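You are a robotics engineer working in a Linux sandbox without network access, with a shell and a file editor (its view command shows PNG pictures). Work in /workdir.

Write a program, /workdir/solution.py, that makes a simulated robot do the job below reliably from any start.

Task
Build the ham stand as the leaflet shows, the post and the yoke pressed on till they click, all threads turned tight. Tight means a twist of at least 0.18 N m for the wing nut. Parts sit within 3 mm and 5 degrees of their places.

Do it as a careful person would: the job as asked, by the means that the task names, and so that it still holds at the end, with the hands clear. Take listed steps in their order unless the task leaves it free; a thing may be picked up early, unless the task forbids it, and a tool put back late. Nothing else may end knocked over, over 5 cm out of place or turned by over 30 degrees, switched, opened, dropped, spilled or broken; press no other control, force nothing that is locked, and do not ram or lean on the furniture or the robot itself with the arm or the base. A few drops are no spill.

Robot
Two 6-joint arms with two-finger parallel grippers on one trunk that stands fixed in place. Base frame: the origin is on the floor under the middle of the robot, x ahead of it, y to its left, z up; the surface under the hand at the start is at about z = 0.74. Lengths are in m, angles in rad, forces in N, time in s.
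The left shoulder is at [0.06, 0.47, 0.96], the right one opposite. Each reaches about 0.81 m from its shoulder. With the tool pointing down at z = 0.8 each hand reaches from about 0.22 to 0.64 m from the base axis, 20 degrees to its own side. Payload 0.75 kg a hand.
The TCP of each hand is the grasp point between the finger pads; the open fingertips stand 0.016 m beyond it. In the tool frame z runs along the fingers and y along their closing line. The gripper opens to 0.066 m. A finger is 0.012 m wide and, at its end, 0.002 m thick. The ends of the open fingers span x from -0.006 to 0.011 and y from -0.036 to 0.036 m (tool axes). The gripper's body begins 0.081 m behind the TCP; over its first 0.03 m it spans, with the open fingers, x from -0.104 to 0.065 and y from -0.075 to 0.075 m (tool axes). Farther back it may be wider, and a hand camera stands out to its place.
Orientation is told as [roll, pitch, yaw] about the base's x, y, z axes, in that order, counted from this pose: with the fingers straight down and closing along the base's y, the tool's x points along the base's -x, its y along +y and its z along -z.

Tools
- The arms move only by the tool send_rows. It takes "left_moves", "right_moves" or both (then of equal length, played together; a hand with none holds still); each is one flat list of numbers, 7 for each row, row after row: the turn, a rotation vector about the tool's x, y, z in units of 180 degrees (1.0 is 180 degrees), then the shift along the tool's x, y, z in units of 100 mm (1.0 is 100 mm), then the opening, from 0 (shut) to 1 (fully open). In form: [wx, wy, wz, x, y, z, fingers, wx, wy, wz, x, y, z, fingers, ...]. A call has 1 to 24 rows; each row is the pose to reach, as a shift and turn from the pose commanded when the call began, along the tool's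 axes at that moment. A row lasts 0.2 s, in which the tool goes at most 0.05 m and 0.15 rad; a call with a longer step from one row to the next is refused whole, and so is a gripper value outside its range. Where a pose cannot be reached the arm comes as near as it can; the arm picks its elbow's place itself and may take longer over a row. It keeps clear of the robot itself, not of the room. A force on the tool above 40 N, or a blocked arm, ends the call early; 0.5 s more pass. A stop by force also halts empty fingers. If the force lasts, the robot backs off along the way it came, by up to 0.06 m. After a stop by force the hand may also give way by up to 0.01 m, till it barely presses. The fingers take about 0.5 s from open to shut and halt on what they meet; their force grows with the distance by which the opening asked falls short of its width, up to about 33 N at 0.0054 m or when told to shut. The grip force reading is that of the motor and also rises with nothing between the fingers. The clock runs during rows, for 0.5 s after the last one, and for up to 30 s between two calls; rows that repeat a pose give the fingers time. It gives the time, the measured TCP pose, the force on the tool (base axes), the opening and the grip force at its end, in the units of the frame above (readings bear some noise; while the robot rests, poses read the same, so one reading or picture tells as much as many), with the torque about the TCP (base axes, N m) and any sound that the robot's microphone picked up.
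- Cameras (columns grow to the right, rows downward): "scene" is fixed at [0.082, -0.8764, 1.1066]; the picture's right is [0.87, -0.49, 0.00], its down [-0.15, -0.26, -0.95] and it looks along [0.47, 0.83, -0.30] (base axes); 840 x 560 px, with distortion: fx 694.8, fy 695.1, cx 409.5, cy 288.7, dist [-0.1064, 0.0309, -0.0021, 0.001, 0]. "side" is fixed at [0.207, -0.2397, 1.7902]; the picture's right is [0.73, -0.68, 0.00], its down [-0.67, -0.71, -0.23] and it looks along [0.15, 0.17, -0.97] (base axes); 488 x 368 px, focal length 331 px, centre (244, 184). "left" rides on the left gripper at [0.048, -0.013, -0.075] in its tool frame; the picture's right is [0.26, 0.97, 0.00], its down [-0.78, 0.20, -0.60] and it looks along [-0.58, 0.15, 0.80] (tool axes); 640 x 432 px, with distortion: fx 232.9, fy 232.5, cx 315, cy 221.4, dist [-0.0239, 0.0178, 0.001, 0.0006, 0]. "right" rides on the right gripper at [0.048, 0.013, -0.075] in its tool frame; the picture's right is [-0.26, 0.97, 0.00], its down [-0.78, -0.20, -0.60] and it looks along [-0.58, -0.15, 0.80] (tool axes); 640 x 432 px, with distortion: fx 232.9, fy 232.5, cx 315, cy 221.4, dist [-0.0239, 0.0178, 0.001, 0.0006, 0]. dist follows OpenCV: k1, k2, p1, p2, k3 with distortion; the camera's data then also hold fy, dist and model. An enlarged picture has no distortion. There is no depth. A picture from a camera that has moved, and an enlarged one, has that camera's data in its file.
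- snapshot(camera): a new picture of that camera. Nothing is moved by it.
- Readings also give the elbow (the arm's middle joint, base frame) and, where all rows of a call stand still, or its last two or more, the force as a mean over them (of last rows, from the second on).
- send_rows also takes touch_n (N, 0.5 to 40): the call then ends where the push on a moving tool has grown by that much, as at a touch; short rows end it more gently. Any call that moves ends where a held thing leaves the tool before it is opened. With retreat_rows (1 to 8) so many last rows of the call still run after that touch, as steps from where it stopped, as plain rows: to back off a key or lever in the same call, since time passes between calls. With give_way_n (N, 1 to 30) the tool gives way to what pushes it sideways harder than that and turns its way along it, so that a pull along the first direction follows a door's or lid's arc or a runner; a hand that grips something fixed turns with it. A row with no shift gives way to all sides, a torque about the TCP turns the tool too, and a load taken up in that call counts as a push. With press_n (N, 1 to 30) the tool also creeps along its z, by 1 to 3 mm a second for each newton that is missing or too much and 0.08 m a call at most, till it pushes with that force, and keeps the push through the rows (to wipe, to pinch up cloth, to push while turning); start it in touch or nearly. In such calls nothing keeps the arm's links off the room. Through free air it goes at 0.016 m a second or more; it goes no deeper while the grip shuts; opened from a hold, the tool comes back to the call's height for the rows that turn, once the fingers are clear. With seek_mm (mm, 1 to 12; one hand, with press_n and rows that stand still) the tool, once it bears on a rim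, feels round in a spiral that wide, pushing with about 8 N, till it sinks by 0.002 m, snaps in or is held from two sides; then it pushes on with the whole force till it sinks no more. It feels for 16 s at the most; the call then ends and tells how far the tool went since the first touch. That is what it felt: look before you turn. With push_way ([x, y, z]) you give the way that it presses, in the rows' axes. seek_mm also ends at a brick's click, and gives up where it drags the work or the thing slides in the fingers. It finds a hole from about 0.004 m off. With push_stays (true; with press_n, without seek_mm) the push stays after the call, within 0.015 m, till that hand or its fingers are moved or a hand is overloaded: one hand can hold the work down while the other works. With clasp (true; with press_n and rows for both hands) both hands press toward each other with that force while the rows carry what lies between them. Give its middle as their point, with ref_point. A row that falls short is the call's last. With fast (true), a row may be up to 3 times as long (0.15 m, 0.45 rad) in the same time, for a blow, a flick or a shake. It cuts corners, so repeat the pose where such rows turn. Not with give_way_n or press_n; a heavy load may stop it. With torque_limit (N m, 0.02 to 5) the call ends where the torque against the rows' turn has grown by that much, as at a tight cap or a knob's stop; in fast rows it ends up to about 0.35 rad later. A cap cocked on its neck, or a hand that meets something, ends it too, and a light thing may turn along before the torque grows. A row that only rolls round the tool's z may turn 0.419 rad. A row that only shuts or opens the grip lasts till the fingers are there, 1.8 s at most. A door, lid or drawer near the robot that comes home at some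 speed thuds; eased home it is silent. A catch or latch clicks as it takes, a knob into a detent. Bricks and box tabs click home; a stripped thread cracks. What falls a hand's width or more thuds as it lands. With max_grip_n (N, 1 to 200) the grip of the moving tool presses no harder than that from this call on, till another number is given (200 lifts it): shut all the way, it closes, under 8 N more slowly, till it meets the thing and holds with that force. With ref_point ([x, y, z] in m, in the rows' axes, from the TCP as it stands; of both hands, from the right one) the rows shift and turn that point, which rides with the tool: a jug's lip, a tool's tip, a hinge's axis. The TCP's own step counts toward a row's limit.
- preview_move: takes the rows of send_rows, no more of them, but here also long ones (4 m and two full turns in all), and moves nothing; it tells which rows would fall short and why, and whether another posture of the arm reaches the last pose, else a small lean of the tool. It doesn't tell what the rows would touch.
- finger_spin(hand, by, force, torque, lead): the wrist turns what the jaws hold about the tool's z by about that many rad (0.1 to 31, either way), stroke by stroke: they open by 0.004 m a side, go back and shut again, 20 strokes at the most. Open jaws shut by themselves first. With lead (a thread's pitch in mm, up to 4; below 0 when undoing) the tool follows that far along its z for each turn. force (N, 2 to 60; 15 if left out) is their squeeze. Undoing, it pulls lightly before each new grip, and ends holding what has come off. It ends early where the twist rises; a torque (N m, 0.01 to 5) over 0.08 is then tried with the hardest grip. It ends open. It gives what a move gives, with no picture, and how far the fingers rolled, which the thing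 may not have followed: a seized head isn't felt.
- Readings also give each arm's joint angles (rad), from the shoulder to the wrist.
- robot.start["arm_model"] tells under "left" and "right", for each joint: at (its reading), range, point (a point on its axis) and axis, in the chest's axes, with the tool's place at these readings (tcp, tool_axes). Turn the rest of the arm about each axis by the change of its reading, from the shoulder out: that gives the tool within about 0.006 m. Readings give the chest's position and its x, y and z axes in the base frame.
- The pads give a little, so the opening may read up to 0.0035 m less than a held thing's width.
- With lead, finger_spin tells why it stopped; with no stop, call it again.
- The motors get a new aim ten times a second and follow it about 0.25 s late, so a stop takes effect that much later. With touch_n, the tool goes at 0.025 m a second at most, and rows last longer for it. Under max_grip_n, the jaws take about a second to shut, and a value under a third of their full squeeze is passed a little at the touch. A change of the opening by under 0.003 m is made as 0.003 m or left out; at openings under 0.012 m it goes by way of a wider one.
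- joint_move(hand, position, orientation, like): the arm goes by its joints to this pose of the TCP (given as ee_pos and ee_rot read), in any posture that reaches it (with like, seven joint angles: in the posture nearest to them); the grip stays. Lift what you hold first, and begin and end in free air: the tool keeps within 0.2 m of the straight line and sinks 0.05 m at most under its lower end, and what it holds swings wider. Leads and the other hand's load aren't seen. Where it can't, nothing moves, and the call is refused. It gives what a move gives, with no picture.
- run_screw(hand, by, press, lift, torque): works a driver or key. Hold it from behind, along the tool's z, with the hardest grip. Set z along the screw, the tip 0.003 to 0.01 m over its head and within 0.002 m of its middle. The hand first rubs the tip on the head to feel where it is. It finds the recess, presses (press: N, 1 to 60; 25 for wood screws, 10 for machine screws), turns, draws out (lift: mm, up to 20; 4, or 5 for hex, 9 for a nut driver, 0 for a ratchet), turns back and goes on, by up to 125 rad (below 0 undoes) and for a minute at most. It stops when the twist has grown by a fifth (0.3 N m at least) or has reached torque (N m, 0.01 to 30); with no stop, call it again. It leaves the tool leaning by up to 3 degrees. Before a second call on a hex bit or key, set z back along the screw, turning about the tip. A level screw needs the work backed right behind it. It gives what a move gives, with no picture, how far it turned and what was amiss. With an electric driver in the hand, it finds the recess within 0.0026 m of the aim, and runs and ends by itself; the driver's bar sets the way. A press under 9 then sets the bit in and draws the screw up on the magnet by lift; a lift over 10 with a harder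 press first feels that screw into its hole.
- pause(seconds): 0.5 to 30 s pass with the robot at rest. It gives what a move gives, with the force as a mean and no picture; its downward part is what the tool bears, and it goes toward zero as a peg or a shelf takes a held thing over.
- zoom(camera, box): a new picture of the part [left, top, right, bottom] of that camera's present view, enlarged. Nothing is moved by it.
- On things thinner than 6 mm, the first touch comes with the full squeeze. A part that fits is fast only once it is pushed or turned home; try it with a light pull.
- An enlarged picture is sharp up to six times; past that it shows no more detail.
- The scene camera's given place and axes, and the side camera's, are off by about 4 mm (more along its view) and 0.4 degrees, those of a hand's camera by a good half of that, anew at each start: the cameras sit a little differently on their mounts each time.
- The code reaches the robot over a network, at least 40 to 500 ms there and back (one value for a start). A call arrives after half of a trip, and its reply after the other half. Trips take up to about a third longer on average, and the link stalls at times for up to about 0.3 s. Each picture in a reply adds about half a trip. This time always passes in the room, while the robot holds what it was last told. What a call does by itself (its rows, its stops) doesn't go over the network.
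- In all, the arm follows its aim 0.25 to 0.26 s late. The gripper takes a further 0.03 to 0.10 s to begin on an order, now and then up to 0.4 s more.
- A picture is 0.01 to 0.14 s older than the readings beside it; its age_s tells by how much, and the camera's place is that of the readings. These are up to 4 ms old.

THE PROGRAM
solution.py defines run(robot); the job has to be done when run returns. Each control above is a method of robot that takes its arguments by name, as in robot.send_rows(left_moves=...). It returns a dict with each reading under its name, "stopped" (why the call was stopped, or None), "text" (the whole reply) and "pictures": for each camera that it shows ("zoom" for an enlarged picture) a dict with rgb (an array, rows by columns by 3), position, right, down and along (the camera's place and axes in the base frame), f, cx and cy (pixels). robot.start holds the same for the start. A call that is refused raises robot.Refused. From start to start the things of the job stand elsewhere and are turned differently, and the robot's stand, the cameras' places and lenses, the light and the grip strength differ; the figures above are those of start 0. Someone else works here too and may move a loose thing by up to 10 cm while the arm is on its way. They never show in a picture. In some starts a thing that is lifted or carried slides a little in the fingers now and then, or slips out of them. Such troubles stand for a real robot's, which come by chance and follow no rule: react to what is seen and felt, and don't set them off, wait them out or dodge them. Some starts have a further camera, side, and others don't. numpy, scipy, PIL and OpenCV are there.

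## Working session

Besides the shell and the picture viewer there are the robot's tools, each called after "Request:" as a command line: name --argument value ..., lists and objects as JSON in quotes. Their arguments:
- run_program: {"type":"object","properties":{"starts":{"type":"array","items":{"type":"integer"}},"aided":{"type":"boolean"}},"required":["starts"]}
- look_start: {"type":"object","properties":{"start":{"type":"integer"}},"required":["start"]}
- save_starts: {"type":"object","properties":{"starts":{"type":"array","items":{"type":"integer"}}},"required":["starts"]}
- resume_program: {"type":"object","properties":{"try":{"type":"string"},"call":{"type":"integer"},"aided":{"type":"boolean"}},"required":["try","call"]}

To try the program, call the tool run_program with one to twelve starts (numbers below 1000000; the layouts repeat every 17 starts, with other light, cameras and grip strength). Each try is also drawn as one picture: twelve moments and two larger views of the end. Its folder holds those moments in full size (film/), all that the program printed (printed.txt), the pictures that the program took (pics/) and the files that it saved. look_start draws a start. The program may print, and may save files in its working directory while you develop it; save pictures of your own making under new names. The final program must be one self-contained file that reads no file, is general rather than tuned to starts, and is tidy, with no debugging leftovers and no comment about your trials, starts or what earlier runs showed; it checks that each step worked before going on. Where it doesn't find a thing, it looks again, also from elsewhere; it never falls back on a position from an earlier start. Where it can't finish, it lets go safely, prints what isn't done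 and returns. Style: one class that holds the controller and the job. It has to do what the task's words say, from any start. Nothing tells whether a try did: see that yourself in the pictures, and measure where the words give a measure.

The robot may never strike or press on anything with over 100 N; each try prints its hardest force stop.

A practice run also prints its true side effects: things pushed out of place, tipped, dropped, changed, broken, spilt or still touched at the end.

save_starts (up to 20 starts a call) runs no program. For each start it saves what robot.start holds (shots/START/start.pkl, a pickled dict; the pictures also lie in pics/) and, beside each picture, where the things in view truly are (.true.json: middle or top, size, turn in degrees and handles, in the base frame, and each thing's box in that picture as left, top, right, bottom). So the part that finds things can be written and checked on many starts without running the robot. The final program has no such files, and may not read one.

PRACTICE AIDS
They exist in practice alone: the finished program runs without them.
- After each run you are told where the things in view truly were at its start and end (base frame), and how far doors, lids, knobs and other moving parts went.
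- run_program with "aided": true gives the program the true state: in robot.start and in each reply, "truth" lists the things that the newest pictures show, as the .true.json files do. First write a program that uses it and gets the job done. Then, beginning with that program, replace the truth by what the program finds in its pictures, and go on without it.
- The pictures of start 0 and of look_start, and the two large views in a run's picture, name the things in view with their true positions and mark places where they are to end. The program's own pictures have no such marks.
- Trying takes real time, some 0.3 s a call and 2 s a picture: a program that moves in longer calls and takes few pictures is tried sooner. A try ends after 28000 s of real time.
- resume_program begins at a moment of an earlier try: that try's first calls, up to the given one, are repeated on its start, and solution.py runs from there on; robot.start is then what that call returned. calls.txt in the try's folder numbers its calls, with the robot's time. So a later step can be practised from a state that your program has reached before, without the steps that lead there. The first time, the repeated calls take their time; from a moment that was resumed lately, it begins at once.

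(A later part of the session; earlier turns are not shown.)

```bash
cd /workdir; cat solution.py; ls; wc -l src/*.py dev/main.py; cat dev/exp2.py; cat dev/wrap.py
```

```text
import sys; sys.path.insert(0,'/workdir/dev')
import exp2
def run(robot): exp2.go(robot)
dev
pics
runs
shots
solution.py
src
src_027
src_029
src_030
src_037
src_038
src_040
start0
tab.py
   497 src/a_geometry.py
   323 src/b_parts.py
   357 src/c_state.py
   154 src/d_motion.py
   301 src/e_plan.py
   345 src/f_handle.py
   211 src/g_job.py
  2188 dev/main.py
  4376 total
"""practice only: lets parts go in mid-air to exercise the recovery"""
import wrap,sys,traceback
from wrap import *
class Exp(Dev):
    todo=None
    def follow(s,*paths,**k):
        arm,path=paths[0]; callers=[x.name for x in traceback.extract_stack()]
        if s.todo is None:
            rng=np.random.default_rng(int(abs(s.robot.start['left_ee_pos'][0])*1e6)+SEED); s.rng=rng
            s.todo=list(rng.choice(KINDS,COUNT,replace=False)); print('drops',*s.todo)
        t=arm.held
        if len(paths)==1 and t and t.name in s.todo and 'travel' in callers and s.rng.random()<.75:
            s.todo.remove(t.name)
            fine=np.concatenate([np.linspace(a,b,int(abs(b-a).max()/.03)+2) for a,b in zip(np.r_[[arm.q],path[:-1]],path)])
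            n=int(len(fine)*s.rng.uniform(.05,1))+1
            Dev.follow(s,(arm,fine[:n][::-1][::3][::-1]))
            c=apply(s.pose(t),t.model.centre); s.log('DROP',t.name,c.round(3),s.pose(t)[2,:3]); print('drop',t.name,c.round(2))
            s.set_fingers(arm,arm.leg.width+5*MM); s.set_fingers(arm,0)
            raise RuntimeError('a move was stopped: left the tool')
        return Dev.follow(s,*paths,**k)
SEED=0; COUNT=4; KINDS=['ring','cradle','post','brace','yoke','bar','nut']
def go(robot,*a): wrap.go(robot,*a,cls=Exp)
"""dev wrapper: logs, overlays, checkpoints"""
import sys,time,pickle,glob,os,traceback,gzip
import main
from main import *
np.set_printoptions(linewidth=200,suppress=True,precision=2)
TRUE=dict(board='ham stand board',ring='glide ring',cradle='swivel cradle',post='wooden post',brace='wooden brace',yoke='hoof yoke',bar='clamp bar',nut='wing nut')
class Spy:
    def __init__(s,r): s.r=r; s.start=r.start; s.Refused=r.Refused; s.n=0; s.log=None
    def __getattr__(s,k):
        f=getattr(s.r,k)
        def g(**a):
            r=f(**a); s.n+=1; s.last=r
            odd=[l for l in r.get('text','').split('\n') if l.strip() and not l.startswith(('clock','left_','right_','chest','left joints','right joints'))]; keys={a:r[a] for a in r if a not in s.start and 'mean force' not in a and 'joints allow' not in a}
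            if k not in('zoom','snapshot') and (odd or keys or r.get('stopped')): s.log('  !!',k,r.get('stopped'),keys,' | '.join(odd)[:400])
            return r
        return g
class Dev(HamStand):
    def __init__(s,robot,run=None,call=None):
        s.f=open('log.txt','w',buffering=1); s.t0=time.time(); s.np_=0; s.view=None; s.reply=robot.start
        spy=Spy(robot); spy.log=s.log
        if run:
            s.robot=spy; spy.n=call; s.__dict__.update(undump(glob.glob(f'/workdir/runs/{run}*/state{call:03d}.pkl')[0])); s.view=None
            for t in s.things: t.__dict__.setdefault('fast',bool(t.seat))
            reattach(s)
            for a in s.arms: a.__dict__.setdefault('leg',None)
        else: super().__init__(spy)
        ff=main.fit_edges
        def fe(view,model,guess,cov,screens):
            r=ff(view,model,guess,cov,screens)
            if r: r.guess=guess; r.cov=cov
            s.fits.append((model,r,screens,guess)); return r
        main.fit_edges=fe; s.fits=[]
    def log(s,*a): print('[%d %.0fs r%.0f]'%(s.robot.n,s.reply['clock'],time.time()-s.t0),*a,file=s.f)
    def flush(s):
        v=s.view
        if v is not None:
            im=((v.rgb[...,::-1]/255.)**.7*255).astype(np.uint8).copy()
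            for pix,col in v.marks:
                for u in pix: cv2.circle(im,tuple(np.rint(u*16).astype(int)),11,col,-1,cv2.LINE_AA,4)
            cv2.putText(im,'%d %s %s'%(v.id,v.camera.name,' '.join(v.notes)),(3,14),0,.45,(0,0,0),3); cv2.putText(im,'%d %s %s'%(v.id,v.camera.name,' '.join(v.notes)),(3,14),0,.45,(0,255,255),1)
            cv2.imwrite('v%03d.jpg'%v.id,im,[1,88])
    def take(s,camera,points=None):
        v=super().take(camera,points); v.id=s.robot.n; v.marks=[]; v.notes=[]; s.view=v; s.flush()
        s.dump('snap%03d.pkl'%v.id,shot=Bag(rgb=v.rgb,f=v.f,centre=v.centre,T=v.T,camera=camera)); return v
    def mark(s,view,model,T,screens,col,note):
        view.marks.append((edge_points(view,model,T,screens,4).pixels,col)); view.notes.append(note); s.view=view; s.flush()
    def update(s,A,fit):
        C=A@s.P@A.T; g=fit.pull; H=fit.information
        try: s.m2=g@np.linalg.lstsq(H+H@C@H,g,rcond=1e-12)[0]
        except Exception: s.m2=-1
        s.used=fit; super().update(A,fit)
    def measure(s,view,thing):
        s.fits=[]; s.used=None; r=super().measure(view,thing)
        if r is not None:
            f=s.used or s.fits[0][1]; d=offset(f.guess,f.T); d[:3]=apply(f.T,thing.model.centre)-apply(f.guess,thing.model.centre)
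            s.log('   v%d %s %s'%(view.id,view.camera.name,thing.name),' '.join('%.2f'%x[1].score for x in s.fits if x[1]),'n',f.count,'d',(d*np.r_[[1e3]*3,[57.3]*3]).round(1),'m2 %.0f'%s.m2 if s.used else 'REJ','MOVED' if len(s.fits)>1 and s.used is s.fits[1][1] else '')
            s.mark(view,s.fits[0][0],s.pose(thing),s.screens(view,thing),(255,0,255) if s.used else (0,0,255),'%s %.2f'%(thing.name,r))
        return r
    def measure_fingers(s,arm):
        s.fits=[]; T=arm.camera.T.copy(); super().measure_fingers(arm)
        s.log('fingers',[f[1] and '%.2f'%f[1].score for f in s.fits],offset(T,arm.camera.T)*1e3)
        s.mark(s.view,s.fits[-1][0],s.pose(arm.tool),[],(255,0,255),'fingers')
    def try_guess(s,view,thing,T,*a):
        f=super().try_guess(view,thing,T,*a); s.log('   guess v%d'%view.id,thing.name,T[:3,3],'lean' if a else '',T[2,:3],f and '%.2f %d'%(f.score,f.count)); return f
    def adopt(s,view,thing,fit,guess,slack):
        super().adopt(view,thing,fit,guess,slack); T=s.pose(thing); s.log('  adopt v%d'%view.id,thing.name,'%.2f'%fit.score,'LEAN' if slack is LEANING else '',(apply(T,thing.model.centre)*1e3).round(),'up',T[2,:3])
    def blobs_like(s,view,thing):
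        b=super().blobs_like(view,thing); s.log('  blobs v%d'%view.id,thing.name,[(round(float(m[0][0]),2),m[0][1][:2,3].round(2).tolist()) for m in b]); return b
    def follow(s,*paths,**k):
        super().follow(*paths,**k)
        for arm,p in paths: s.log('  follow',arm.name,'miss',((arm.q-p[-1])*1e3).round(1),'mm',((tool_of(arm.q)-tool_of(p[-1]))[:3,3]*1e3).round(1),'F',s.reply[arm.name+'_force'])
    def send(s,tracks,**k):
        q0=[a.q for a,_ in tracks]; c0=[a.command for a,_ in tracks]; r=super().send(tracks,**k)
        with open('moves.pkl','ab') as f:
            for (a,rows),q,c in zip(tracks,q0,c0): pickle.dump(dict(n=s.robot.n,arm=a.name,q0=q,c0=c,rows=np.array(rows),q=a.q,load=s.load_of(a),F=s.reply[a.name+'_force'],M=s.reply[a.name+'_ft_torque'],caller=sys._getframe(1).f_code.co_name,free=sys._getframe(1).f_locals.get('free')),f)
        return r
    def report(s):
        for t in s.things:
            T=s.pose(t); s.log('thing',t.name,t.found,(apply(T,t.model.centre)*1e3).round(1),'yaw %.1f'%np.degrees(np.arctan2(T[1,0],T[0,0])),'tilt %.1f'%np.degrees(tilt(T)))
        for a in s.arms: s.log('arm',a.name,np.degrees(a.errors[:12]),'base',offset(a.shoulder,a.parent.T)*1e3,'tool',offset(np.eye(4),a.tool.T)*1e3)
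    def dump(s,name,**more):
        d={k:v for k,v in s.__dict__.items() if k not in('robot','f','t0','view','fits','used','args','shot','error','assembly')}; d.update(more); d['reply']={k:v for k,v in s.reply.items() if k!='pictures'}
        names={id(t.model):t.name for t in s.things}; names.update({id(c.lens.rgb):'none' for c in s.cameras.values()}); names.update({id(c.lens.channels):'none' for c in s.cameras.values()})
        names.update({id(x):k for k,x in enumerate(SEATS)})
        class Pk(pickle.Pickler):
            def persistent_id(p,o): return names.get(id(o))
        with gzip.open(name,'wb',1) as f: Pk(f).dump(d)
    def save(s,tag='',**more):
        s.dump('state%03d.pkl'%s.robot.n,**more); s.log('SAVED',tag)
def reattach(s):
    s.__dict__.setdefault("berth",BERTH); s.__dict__.setdefault("surveyed",True)
    for t in s.things:
        if t.parent is not None and t.parent is not s.board and t.seat: t.T=inv(s.pose(s.board))@s.pose(t); t.parent=s.board
    s.assembly=joined([(s.board.model,UPRIGHT)]+[(t.model,t.T) for t in s.things if t.__dict__.get('fast')])
MODELS={}
def undump(name):
    class Up(pickle.Unpickler):
        def persistent_load(p,k):
            if isinstance(k,int): return SEATS[k]
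            if k!='none' and k not in MODELS: MODELS[k]=edge_model(*SHAPES[k])
            return MODELS.get(k)
    return Up(gzip.open(name,'rb')).load()
def snap(run,k,cls=HamStand):
    """state and view as they were when picture k was taken"""
    s=cls.__new__(cls); s.__dict__.update(undump(glob.glob(f'/workdir/runs/{run}*/snap{k:03d}.pkl')[0])); w=s.shot; reattach(s)
    v=view_of(dict(rgb=w.rgb,f=w.f,cx=w.centre[0]+.5,cy=w.centre[1]+.5,position=w.T[:3,3],right=w.T[:3,0],down=w.T[:3,1],along=w.T[:3,2])); v.camera=w.camera; v.colours=None
    return s,v
def paint(v,items,up=1):
    im=cv2.resize(((v.rgb[...,::-1]/255.)**.7*255).astype(np.uint8),None,fx=up,fy=up,interpolation=cv2.INTER_CUBIC)
    for m,T,sc in items:
        for u in edge_points(v,m,T,sc,3).pixels: cv2.circle(im,tuple(np.rint(((u+.5)*up-.5)*16).astype(int)),10,(255,0,255),-1,cv2.LINE_AA,4)
    return im
def _trace(name,fmt):
    def f(s,*a,**k):
        s.log('>',name,fmt(s,*a,**k)); s.dump('state%03d.pkl'%s.robot.n,args=a); return getattr(HamStand,name)(s,*a,**k)
    setattr(Dev,name,f)
def _leg(l): return '%s g%d seat %d'%(l.arm.name,l.index[1],bool(l.seat))+' goal %s'%l.goal[:3,3].round(3)
_trace('pick',lambda s,t,l:t.name+' '+_leg(l)+' lean %.0f'%np.degrees(tilt(s.pose(t)@l.hold)))
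_trace('set_down',lambda s,t,l:t.name)
_trace('insert',lambda s,t,l:t.name+' lean %.0f'%np.degrees(tilt(l.goal@l.hold)))
_trace('press_home',lambda s,t:t.name)
_trace('slide',lambda s,p:'%s -> %s'%(apply(p[0],MORTISE*MM).round(3),apply(p[-1],MORTISE*MM).round(3)))
def _wrap(name,fmt):
    def f(s,*a,**k):
        r=getattr(HamStand,name)(s,*a,**k); s.log('  ',name,fmt(s,r,*a,**k)); return r
    setattr(Dev,name,f)
U=np.r_[[1e3]*3,[57.3]*3]
_wrap('set_fingers',lambda s,r,a,g:'%s ask %.1f gap %.1f F %.1f'%(a.name,g*1e3,a.gap*1e3,s.reply[a.name+'_grip_force']))
_wrap('height_over',lambda s,r,a,seat,goal:(s.off_seat(a.held,goal)*U).round(1))
_wrap('set_fast',lambda s,r,t,f:f and (t.name,(s.off_seat(t,t.seat.T)*U).round(1)))
_wrap('centre',lambda s,r,t,h:round(h*1e3,1))
_wrap('push',lambda s,r,a,T,f,*b,**k:'%s N: left %s F %s'%(f,(offset(T,s.pose(a.tool))*U).round(1),s.reply[a.name+'_force']))
_wrap('press',lambda s,r,a,f,p:'%s N: F %s z %.1f'%(f,s.reply[a.name+'_force'],s.pose(a.tool)[2,3]*1e3))
def _trim(s,arm,T,point,tol):
    e=lambda:(carry_over(shift(s.pose(arm.tool)[:3,3]),point)@offset(s.pose(arm.tool),T)*U).round(1); a=e(); q=arm.q
    r=HamStand.trim(s,arm,T,point,tol); s.log('   trim',a,'->',*((e(),((arm.q-q)*1e3).round(0)) if r else ['ok'])); return r
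Dev.trim=_trim
def _study(s,arm,seat):
    HamStand.study(s,arm,seat); t=arm.held; A=s.sensitivity(t,s.board,apply(s.pose(t),t.model.corners[:,2].min()*UP))[:2]; s.log('   doubt %.2f'%(1e3*np.sqrt(np.trace(A@s.P@A.T))))
Dev.study=_study

def _step(s):
    try: return HamStand.step(s)
    except Exception as e:
        s.log('TROUBLE',e,[(x.name,x.lineno) for x in traceback.extract_tb(e.__traceback__) if 'main' in x.filename]); s.dump('state%03d.pkl'%s.robot.n,args=()); raise
Dev.step=_step
def _survey(s):
    HamStand.survey(s); s.report(); s.save()
Dev.survey=_survey
_trace('tighten',lambda s,t:'')
_trace('inspect',lambda s:'')
_trace('scan',lambda s,c,t,p:t.name+' '+c.name)
_wrap('to_tip_over',lambda s,r,t,room:bool(r))
_trace('drag',lambda s,t,l:t.name+' %s %s lean %.0f'%(l.arm.name,l.way,np.degrees(tilt(s.pose(t)@l.hold))))
_trace('find',lambda s,t:t.name)
_wrap('roll',lambda s,r,a,q,g,**k:'to %.2f q6 %.3f M %.2f gap %.1f'%(q,a.q[5],s.twist(a),a.gap*1e3))
_wrap('find_on_seat',lambda s,r,c,t:r)
def go(robot,*a,cls=Dev):
    s=cls(robot,*a); main.PATIENCE=6
    try: s.work()
    except Exception: traceback.print_exc(file=sys.stdout)
    s.report(); s.save()
```

```bash
cd /workdir; cat src/e_plan.py
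```

```text
    # ------------------------------------------------------------ planning

    def room(self, *but, planned=()):
        """Height maps of what the hands must keep off at work ('hard') and on the way ('wide'), and had better ('soft').

        Other things are only known as what no picture showed to be table, so just their lower part is taken as certain.
        The 'planned' seats count as filled.
        """
        levels = np.cumprod(self.unknown, 2).sum(2).repeat(2, 0).repeat(2, 1)
        nearest = ndimage.minimum_filter1d((levels == 0).argmax(0) + 1000 * (levels > 0).all(0), 121)
        brink = np.arange(MAP_SIZE[0])[:, None] < nearest
        others = np.where(brink, TABLE, np.r_[TABLE, LEVELS[1:], 1.05][levels]).astype(np.float32)
        solids = [V for thing in self.things if thing.found and thing not in but and not self.holder(thing)
                  for V in solids_at(thing.model, self.pose(thing))]
        heights = heights_of(*solids, *(V for seat in planned for V in solids_at(seat.body, self.pose(self.board) @ seat.T)))
        hard = grown(np.maximum(heights, others.clip(max=TABLE + 0.04)), 3 * MM)
        return Bag(hard=hard, wide=np.maximum(hard, grown(heights, self.berth)),
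                   soft=grown(np.maximum(heights, others), 10 * MM), heights=heights, taken=np.uint8(levels > 0),
                   brink=grown(np.uint8(brink), 0.02))

    def holder(self, thing):
        return next((arm for arm in self.arms if arm.held is thing), None)

    def crowding(self, arm, T, gaps, room, margin=None, carried=None):
        """For poses of the tool: nought if the arm is well clear, one if it is close to something, else infinite.

        Poses that are passed on the way have a 'margin' of height, and have to keep wider off. Carrying a part over
        the table's edge costs more.
        """
        forearm = self.pose(arm.parent) @ joint_frames(np.nan_to_num(self.joints_at(arm, T) + arm.slip))[2]
        hand = apply(T, hand_points(np.broadcast_to(gaps, len(T)))) - HAND_MARGIN[:, None] * UP
        limit, margin = (room.hard, 0) if margin is None else (room.wide, margin)
        bodies = [(hand, limit), (apply(forearm, FOREARM_SKIN) - 0.015 * UP, limit)]
        cost = np.where(hand[..., 0].min(1) < TRUNK, np.inf, 0)
        for points, limit in bodies + ([] if carried is None else [(apply(T, carried), room.hard)]):
            cells, height = cells_of(points), points[..., 2] - margin
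            cost = np.maximum(cost, np.where((height < limit[cells]).any(1), np.inf, (height < room.soft[cells]).any(1)))
        return cost if carried is None else cost + 2 * room.brink[cells_of(apply(T, carried).mean(1))]

    def effort(self, arm, T, lift, caution=0):
        """How awkward it is to reach tool poses, to back away and to lift from them; 'caution' shuns a stretched arm."""
        ways = (T, backed(T, APPROACH), raised(T, lift))
        q = [self.joints_at(arm, way) for way in ways]
        twisted = np.max([abs(other - q[0]).max(-1) for other in q[1:]], 0) > 1
        stretch = np.nan_to_num(1 - (np.min(q, 0)[..., 2] - LOWEST[2]) / 0.3).clip(0, 1)
        near_trunk = norm(backed(ways[1], WRIST_TO_TOOL)[..., :2, 3], axis=-1) < TRUNK + 0.07
        cost = sum(map(strain, q)) / 2 + 0.5 * tilt(T) ** 2 + caution * stretch ** 2
        return np.where(twisted | near_trunk, np.inf, cost)

    def closeness(self, arm, T, gaps, room):
        """The crowding at grasps and on the way to them."""
        cost = self.crowding(arm, T, gaps, room)
        for back in (0.02, APPROACH):
            free = np.flatnonzero(cost < np.inf)
            if len(free):
                cost[free] = np.maximum(cost[free], self.crowding(arm, backed(T[free], back), gaps[free], room))
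        return cost

    def stops_for(self, thing, room, rests, bound_for, keep_off=0):
        """Poses in which a part can be put down on free table or on the board, mostly on its way to some pose."""
        board, poses = self.pose(self.board), []
        holes = footprint(apply(board, box((70, 155), (-25, 25), (0,)) * MM))
        on_board = (room.heights > BOARD_TOP - 0.003) & (room.heights < BOARD_TOP + 0.003)
        free_board = (grown(np.uint8(~on_board | holes), 8 * MM) == 0) & (PARTS[thing.name].colour != 'wood')
        free_table = grown(np.uint8((room.heights > TABLE + MM) | room.taken), 12 * MM) == 0
        places = np.array(list(itertools.product(np.arange(0.28, 0.7, 0.02), np.arange(-0.5, 0.5, 0.02), [0])))
        off_table, off_board = np.broadcast_to(keep_off, (2, *MAP_SIZE))
        for rest, period in rests:
            for yaw in np.radians(np.arange(0, period, 15)):
                T = turn(Z, yaw + heading(board)) @ rest
                T[:2, 3] -= apply(T, thing.model.centre)[:2]
                cells = cells_of(apply(T, PARTS[thing.name].skin[::3]) + places[:, None])
                for free, level in ((free_table & (off_table == 0), TABLE), (free_board & (off_board == 0), board[2, 3])):
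                    poses += list(shift(places[free[cells].all(1)] + level * UP) @ T)
        poses = np.reshape(poses, (-1, 4, 4))
        detour = sum(norm((poses - T)[:, :2, 3], axis=1) for T in (self.pose(thing), bound_for))
        return poses[np.argsort((detour + 0.2) ** 2 * np.random.default_rng(0).random(len(poses)))[:1500]]

    def to_seat(self, thing, seat, room):
        """The first leg of the best way to a part's seat, or None."""
        part, goal = PARTS[thing.name], self.pose(self.board) @ seat.T
        return self.route(thing, goal[None], self.stops_for(thing, room, part.rests + part.stands, goal), room, room, seat)

    def to_free_place(self, thing, room, area, planned=()):
        """The leg to a place off an area of the table and off the ends of the board, where hands have to work; or None."""
        later = self.room(thing, planned=planned)
        ends = [apply(self.pose(self.board), box(span, (-90, 90), (0,)) * MM) for span in ((-135, -55), (150, 200))]
        area = grown(area | footprint(*solids_at(thing.model, self.pose(thing))), 0.01)
        goals = self.stops_for(thing, later, PARTS[thing.name].rests, self.pose(self.board), [area, footprint(*ends)])
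        return self.route(thing, goals, goals[:0], room, later)

    def to_tip_over(self, thing, room):
        """The first leg of the way to a pose from which a part tips into one of its usual rests, or None."""
        part = PARTS[thing.name]
        goals, stops = (self.stops_for(thing, room, rests, self.pose(thing)) for rests in (part.tips, part.falls))
        return self.route(thing, goals, stops, room, room)

    def lies_oddly(self, thing):
        part = PARTS[thing.name]
        return norm(lean_off(thing.name, self.pose(thing), part.rests + part.stands)) > np.radians(20)

    def route(self, thing, goals, stops, room, later, seat=None):
        """The first leg of the best way to bring a part to one of its goals, with up to two stops, or None.

        The part is taken in the room as it is now, and has to be within reach at its goal in the 'later' one.
        """
        part, start = PARTS[thing.name], self.pose(thing)
        grasps, poses = part.grasps, np.concatenate([start[None], goals, stops])
        at_goal = (np.arange(len(poses)) > 0) & (np.arange(len(poses)) <= len(goals))
        holds, seated = part.symmetries[:, None] @ grasps.T, at_goal & bool(seat)
        n, s, g = self.holds_above_ground(thing, poses, holds, seated)
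        extra = grasps.cost / 2 + np.where(seated[:, None], grasps.seating, 0)
        lift = LIFT + seated[n] * (seat.depth if seat else 0)
        cost = np.full((len(poses), len(holds), 2, len(grasps.T)), np.inf, np.float32)
        for a, arm in enumerate(self.arms):
            cost[n, s, a, g] = self.effort(arm, poses[n] @ holds[s, g], lift[:, None]) + extra[n, g] + thing.doubts[a, g] / 2
        checked, holder = np.zeros(len(poses), bool), self.holder(thing)
        if holder:
            cost[0], checked[0] = np.inf, True
            cost[(0, holder.leg.symmetry, *holder.leg.index)] = 0
        around = apply(poses, part.skin[::7])
        cramped = grown(np.uint8(later.taken | (later.heights > TABLE + MM)), 0.035)[cells_of(around)].mean(1)
        distance, on_board = norm(poses[:, :2, 3] - start[:2, 3], axis=1), around[..., 2].min(1) > TABLE + 0.02
        stay = 1.5 + distance * (1 if seat else 3) + np.where(on_board, 0.3 if seat else 1.5, 2 * cramped)
        while visits := cheapest_visits(cost.min(1), stay, at_goal):
            fresh = list({n for n, _, _ in visits if not checked[n]})
            for n, (a, arm) in itertools.product(fresh, enumerate(self.arms)):
                s, g = np.nonzero(cost[n, :, a] < np.inf)
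                if len(s):
                    cost[n, s, a, g] += self.closeness(arm, poses[n] @ holds[s, g], grasps.opening[g], later if n else room)
            checked[fresh] = True
            if fresh:
                continue
            visits = [(n, cost[n, :, a, g].argmin(), a, g) for n, a, g in visits]
            for n, s, a, g in visits[bool(holder):]:
                if not self.gets_to(self.arms[a], thing, poses[n], holds[s, g], g, later if n else room, seated[n] and seat):
                    near = 1 + np.flatnonzero(norm((poses[1:] - poses[n])[:, :2, 3], axis=1) < 0.03)
                    cost[(near, slice(None), a) if n and not seated[n] else (n, s, a, g)] = np.inf
                    break
            else:
                (_, first, a, g), (there, second, _, _) = visits[:2]
                return Bag(arm=self.arms[a], index=(a, g), symmetry=first, hold=holds[first, g], width=grasps.width[g],
                           opening=grasps.opening[g], goal=poses[there] @ holds[second, g] @ inv(holds[first, g]),
                           seat=seat if at_goal[there] else None, thing=thing)
        return None

    def gets_to(self, arm, thing, T, hold, g, room, seat):
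        """Whether there are free ways between the arm's rest and a part at some pose, with the part and without it."""
        part, rest, above = PARTS[thing.name], self.station(arm, *AT_REST), LIFT * UP
        if seat:
            above = above + seat.depth * UP + self.pose(self.board)[:3, :3] @ seat.sideways
        ends = [(backed(T @ hold, APPROACH), part.grasps.opening[g], None),
                (shift(above) @ T @ hold, part.grasps.width[g], apply(inv(hold), part.skin))]
        return all(self.way(arm, rest, end, gap, room, carried) is not None for end, gap, carried in ends)

    @staticmethod
    def holds_above_ground(thing, poses, holds, seated):
        """The indices of pose, symmetry and grasp at which the hand points down and clears what the part rests on."""
        rows, kinds = np.unique(poses[:, 2, :3].round(3) + 0.0, axis=0, return_inverse=True)
        points = hand_points(PARTS[thing.name].grasps.opening)
        down, clear = [], []
        for up in rows:
            ups = up @ holds[..., :3, :3]
            lowest = ((ups[:, :, None] * points).sum(-1) - HAND_MARGIN).min(-1) + holds[..., :3, 3] @ up
            down.append(ups[..., 2] < -0.15)
            clear.append(lowest > (thing.model.corners @ up).min())
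        return np.nonzero(np.array(down)[kinds] & (np.array(clear)[kinds] | seated[:, None, None]))

    def fastening_hold(self, thing, opening):
        """The best arm and hold for pressing a part home or for turning it."""
        holds, room = thing.seat.holds, self.room(thing)
        T = self.pose(thing) @ holds
        costs = [self.effort(arm, T, LIFT) + self.closeness(arm, T, np.full(len(T), opening), room) + 4 * tilt(T) ** 2
                 + 0.3 * abs(np.nan_to_num(self.joints_at(arm, T)[:, 5]) + STROKE) for arm in self.arms]
        a, g = np.unravel_index(np.argmin(costs), np.shape(costs))
        if costs[a][g] == np.inf:
            raise RuntimeError(f'the {thing.name} is out of reach')
        return Bag(arm=self.arms[a], hold=holds[g], opening=opening)

    def drag_for(self, thing):
        """Arm, hold and way for dragging a part with the fingertips to where it has more room or is nearer; or None."""
        T, room, skin = self.pose(thing), self.room(thing), apply(self.pose(thing), PARTS[thing.name].skin[::3])
        core = apply(T, thing.model.solids[0].mean(0))
        holds = shift(core * [1, 1, 0] + heights_of(*solids_at(thing.model, T))[cells_of(core)] * UP) @ FINGERTIPS_DOWN
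        touched = distance_to(thing.model, apply(inv(T) @ holds, hand_points(0))).min(1)
        holds, level = holds[touched > touched.max() - 3 * MM], skin[:, Z].min()
        ways = np.concatenate([length * ALL_ROUND[:, :3, X] for length in (0, 0.03, 0.06, 0.1)])
        tracks = room.hard[cells_of(skin + np.linspace(0.3, 1, 8)[:, None, None, None] * ways[:, None])]
        hemmed = np.mean([(grown(room.hard, margin)[cells_of(skin + ways[:, None])] > level + 0.01).mean(1)
                          for margin in (0.015, 0.03, 0.06)], 0)
        far = np.min([norm((core + ways - arm.shoulder[:3, 3])[:, :2], axis=1) for arm in self.arms], 0)
        costs = hemmed + 10 * far.clip(0.55) + norm(ways, axis=1) + room.brink[cells_of(core + ways)]
        free = (abs(tracks - level) < 0.008).mean((0, 2)) > 0.98
        for way in ways[[k for k in np.argsort(costs) if free[k] and costs[k] < costs[0]]]:
            efforts = [sum(self.effort(arm, H, LIFT) + self.closeness(arm, H, np.zeros(len(H)), room)
                           for H in shift(np.outer((0, 0.5, 1), way))[:, None] @ holds) for arm in self.arms]
            a, g = np.unravel_index(np.argmin(efforts), np.shape(efforts))
            if efforts[a][g] < np.inf:
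                return Bag(arm=self.arms[a], hold=inv(T) @ holds[g], opening=0.0, way=way)
        return None

    def ways_up(self, arm, T, gap, room, carried):
        """Free straight ways up from a pose, also slanting to the shoulder or aside, as joint readings with their cost."""
        inward = (self.pose(arm.parent) - T)[:3, 3] * [1, 1, 0]
        ways = [Bag(path=self.joints_at(arm, T[None]), cost=0)]
        for height, (pull, aside) in itertools.product(RISES, SLANTS):
            step = height * UP + pull * inward + aside * np.cross(UP, inward)
            line = between(T, shift(step) @ T, 3 * int(norm(step) / 0.036 + 1))
            path = np.r_[ways[0].path, self.joints_at(arm, line[2::3])]
            if strain(path[-1]) < np.inf and abs(np.diff(path, axis=0)).max() < 0.5:
                crowding = self.crowding(arm, line, gap, room, 0, carried)
                if crowding[1 if pull else -1:].max() < np.inf:
                    ways.append(Bag(path=path, cost=norm(step) + 0.05 * crowding.clip(max=10).sum()))
        return ways

    def way(self, arm, here, there, gap, room, carried=None):
        """Joint readings that lead from one pose to another, as low as is safe; or None."""
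        best, least = None, np.inf
        pairs = list(itertools.product(*(self.ways_up(arm, T, gap, room, carried) for T in (here, there))))
        tops = tool_of(np.array([(up.path[-1], down.path[-1]) for up, down in pairs]))[..., :3, 3]
        costs = [up.cost + down.cost for up, down in pairs] + norm(tops[:, 0] - tops[:, 1], axis=1)
        for k in np.argsort(costs):
            if costs[k] < least:
                up, down = (way.path for way in pairs[k])
                across = np.linspace(up[-1], down[-1], int(abs(up[-1] - down[-1]).max() / 0.04) + 3)
                margin = 0.02 * np.sin(np.linspace(0, np.pi, len(across)))[:, None] ** 0.5 * min(1, len(across) / 10)
                T = self.pose(arm.parent) @ tool_of(across + arm.slip) @ arm.tool.T
                cost = costs[k] + 0.4 * self.crowding(arm, T, gap, room, margin, carried).max()
                if cost < least:
                    best, least = np.r_[up[1:], across[[0, -1]], down[::-1]], cost
        return best

    def seat_effort(self, boards):
        """How awkward all the steps would be with the board at some poses."""
        board, total = self.pose(self.board), 0
        solids = solids_at(self.board.model, board)
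        moves = (boards @ inv(board))[:, None]
        for seat in SEATS:
            part, grasps = PARTS[seat.kind], PARTS[seat.kind].grasps
            T = board @ seat.T @ part.symmetries[::1 + len(part.symmetries) // 20, None] @ grasps.T
            g = np.broadcast_to(np.arange(len(grasps.T)), T.shape[:2])
            T, g = T[grasps.seating[g] < np.inf], g[grasps.seating[g] < np.inf]
            heights = heights_of(*solids)
            points = apply(T, hand_points(grasps.opening[g])) - HAND_MARGIN[:, None] * UP
            hard, soft = ((points[..., 2] < grown(heights, m)[cells_of(points)]).any(1) for m in (3 * MM, 10 * MM))
            cost = (grasps.cost[g] + grasps.seating[g] + soft)[~hard]
            efforts = [(self.effort(arm, moves @ T[~hard], LIFT + seat.depth, 3) + cost).min(1) for arm in self.arms]
            total = total + np.min(efforts, 0)
            solids += solids_at(seat.body, board @ seat.T)
        return total

    def handles_for(self, path, room=None):
        """Arms and holds for sliding the board along a path, with their effort."""
        choices = []
        left_first = apply(path[0], PIN * MM)[1] > apply(path[0], MORTISE * MM)[1]
        for arm, handle in zip(self.arms if left_first else self.arms[::-1], HANDLES):
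            T = path[[0, len(path) // 2, -1], None] @ handle.T
            pull = (T[-1] - T[0])[:, :3, 3]
            across = (pull * T[0, :, :3, X]).sum(1) ** 2 / ((pull ** 2).sum(1) + 1e-4)
            cost = self.effort(arm, T, 0.01).max(0) + handle.cost + across * (handle is HANDLES[0])
            free = np.flatnonzero(cost < np.inf)
            if room and len(free):
                cost[free] += self.closeness(arm, T[0, free], handle.opening[free], room)
            g = cost.argmin()
            choices.append(Bag(arm=arm, hold=handle.T[g], opening=handle.opening[g], width=handle.width[g], cost=cost[g]))
        return choices

    def sweep(self, goal, room):
        """The board's path to a pose, the area it covers, the parts in its way and whether anything else is."""
        board = self.pose(self.board)
        path = np.r_[board[None], between(board, goal, 8)]
        prints = [apply(T, self.board.model.solids[0]) for T in path]
        now, area = footprint(prints[0]), footprint(*prints)
        blocked = (grown(area, 8 * MM) & room.taken & (grown(now, 10 * MM) == 0)).sum() > 12
        area = grown(area, 14 * MM) | grown(footprint(prints[-1]), 26 * MM)
        in_way = [thing for thing in self.things[1:] if thing.found and thing.parent is None
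                  and area[cells_of(apply(self.pose(thing), PARTS[thing.name].skin))].any()]
        return Bag(path=path, area=area, in_way=in_way, blocked=blocked)

    def work_place(self):
        """The sweep that brings all steps within easy reach, or None if the board had best stay."""
        board, room = self.pose(self.board), self.room()
        goals = []
        for x, y, yaw in itertools.product(np.arange(0.32, 0.55, 0.02), np.arange(-0.28, 0.29, 0.02), range(-24, 25, 8)):
            T = turn(Z, np.radians(yaw)) @ board
            goals.append(shift(np.r_[[x, y] - apply(T, MORTISE * MM)[:2], 0]) @ T)
        goals = np.array([T for T in goals if norm((T - board)[:3, 3]) < 0.32])
        costs = (2 * self.seat_effort(goals) + 6 * norm((goals - board)[:, :3, 3], axis=1)
                 + 2 * norm((goals - board)[:, :2, 0], axis=1) ** 2)
        best, least = None, 2 * self.seat_effort(board[None])[0] - 4
        for goal, cost in sorted(zip(goals, costs), key=lambda pair: pair[1]):
            if cost >= least:
                break
            sweep = self.sweep(goal, room)
            cost += 1.2 * len(sweep.in_way)
            if cost < least and not sweep.blocked:
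                whole, rest = (sum(handle.cost for handle in self.handles_for(sweep.path[k:])) / 2 for k in (0, 4))
                if cost + min(whole, rest + 2) < least:
                    best, least = sweep, cost + min(whole, rest + 2)
        return best
```

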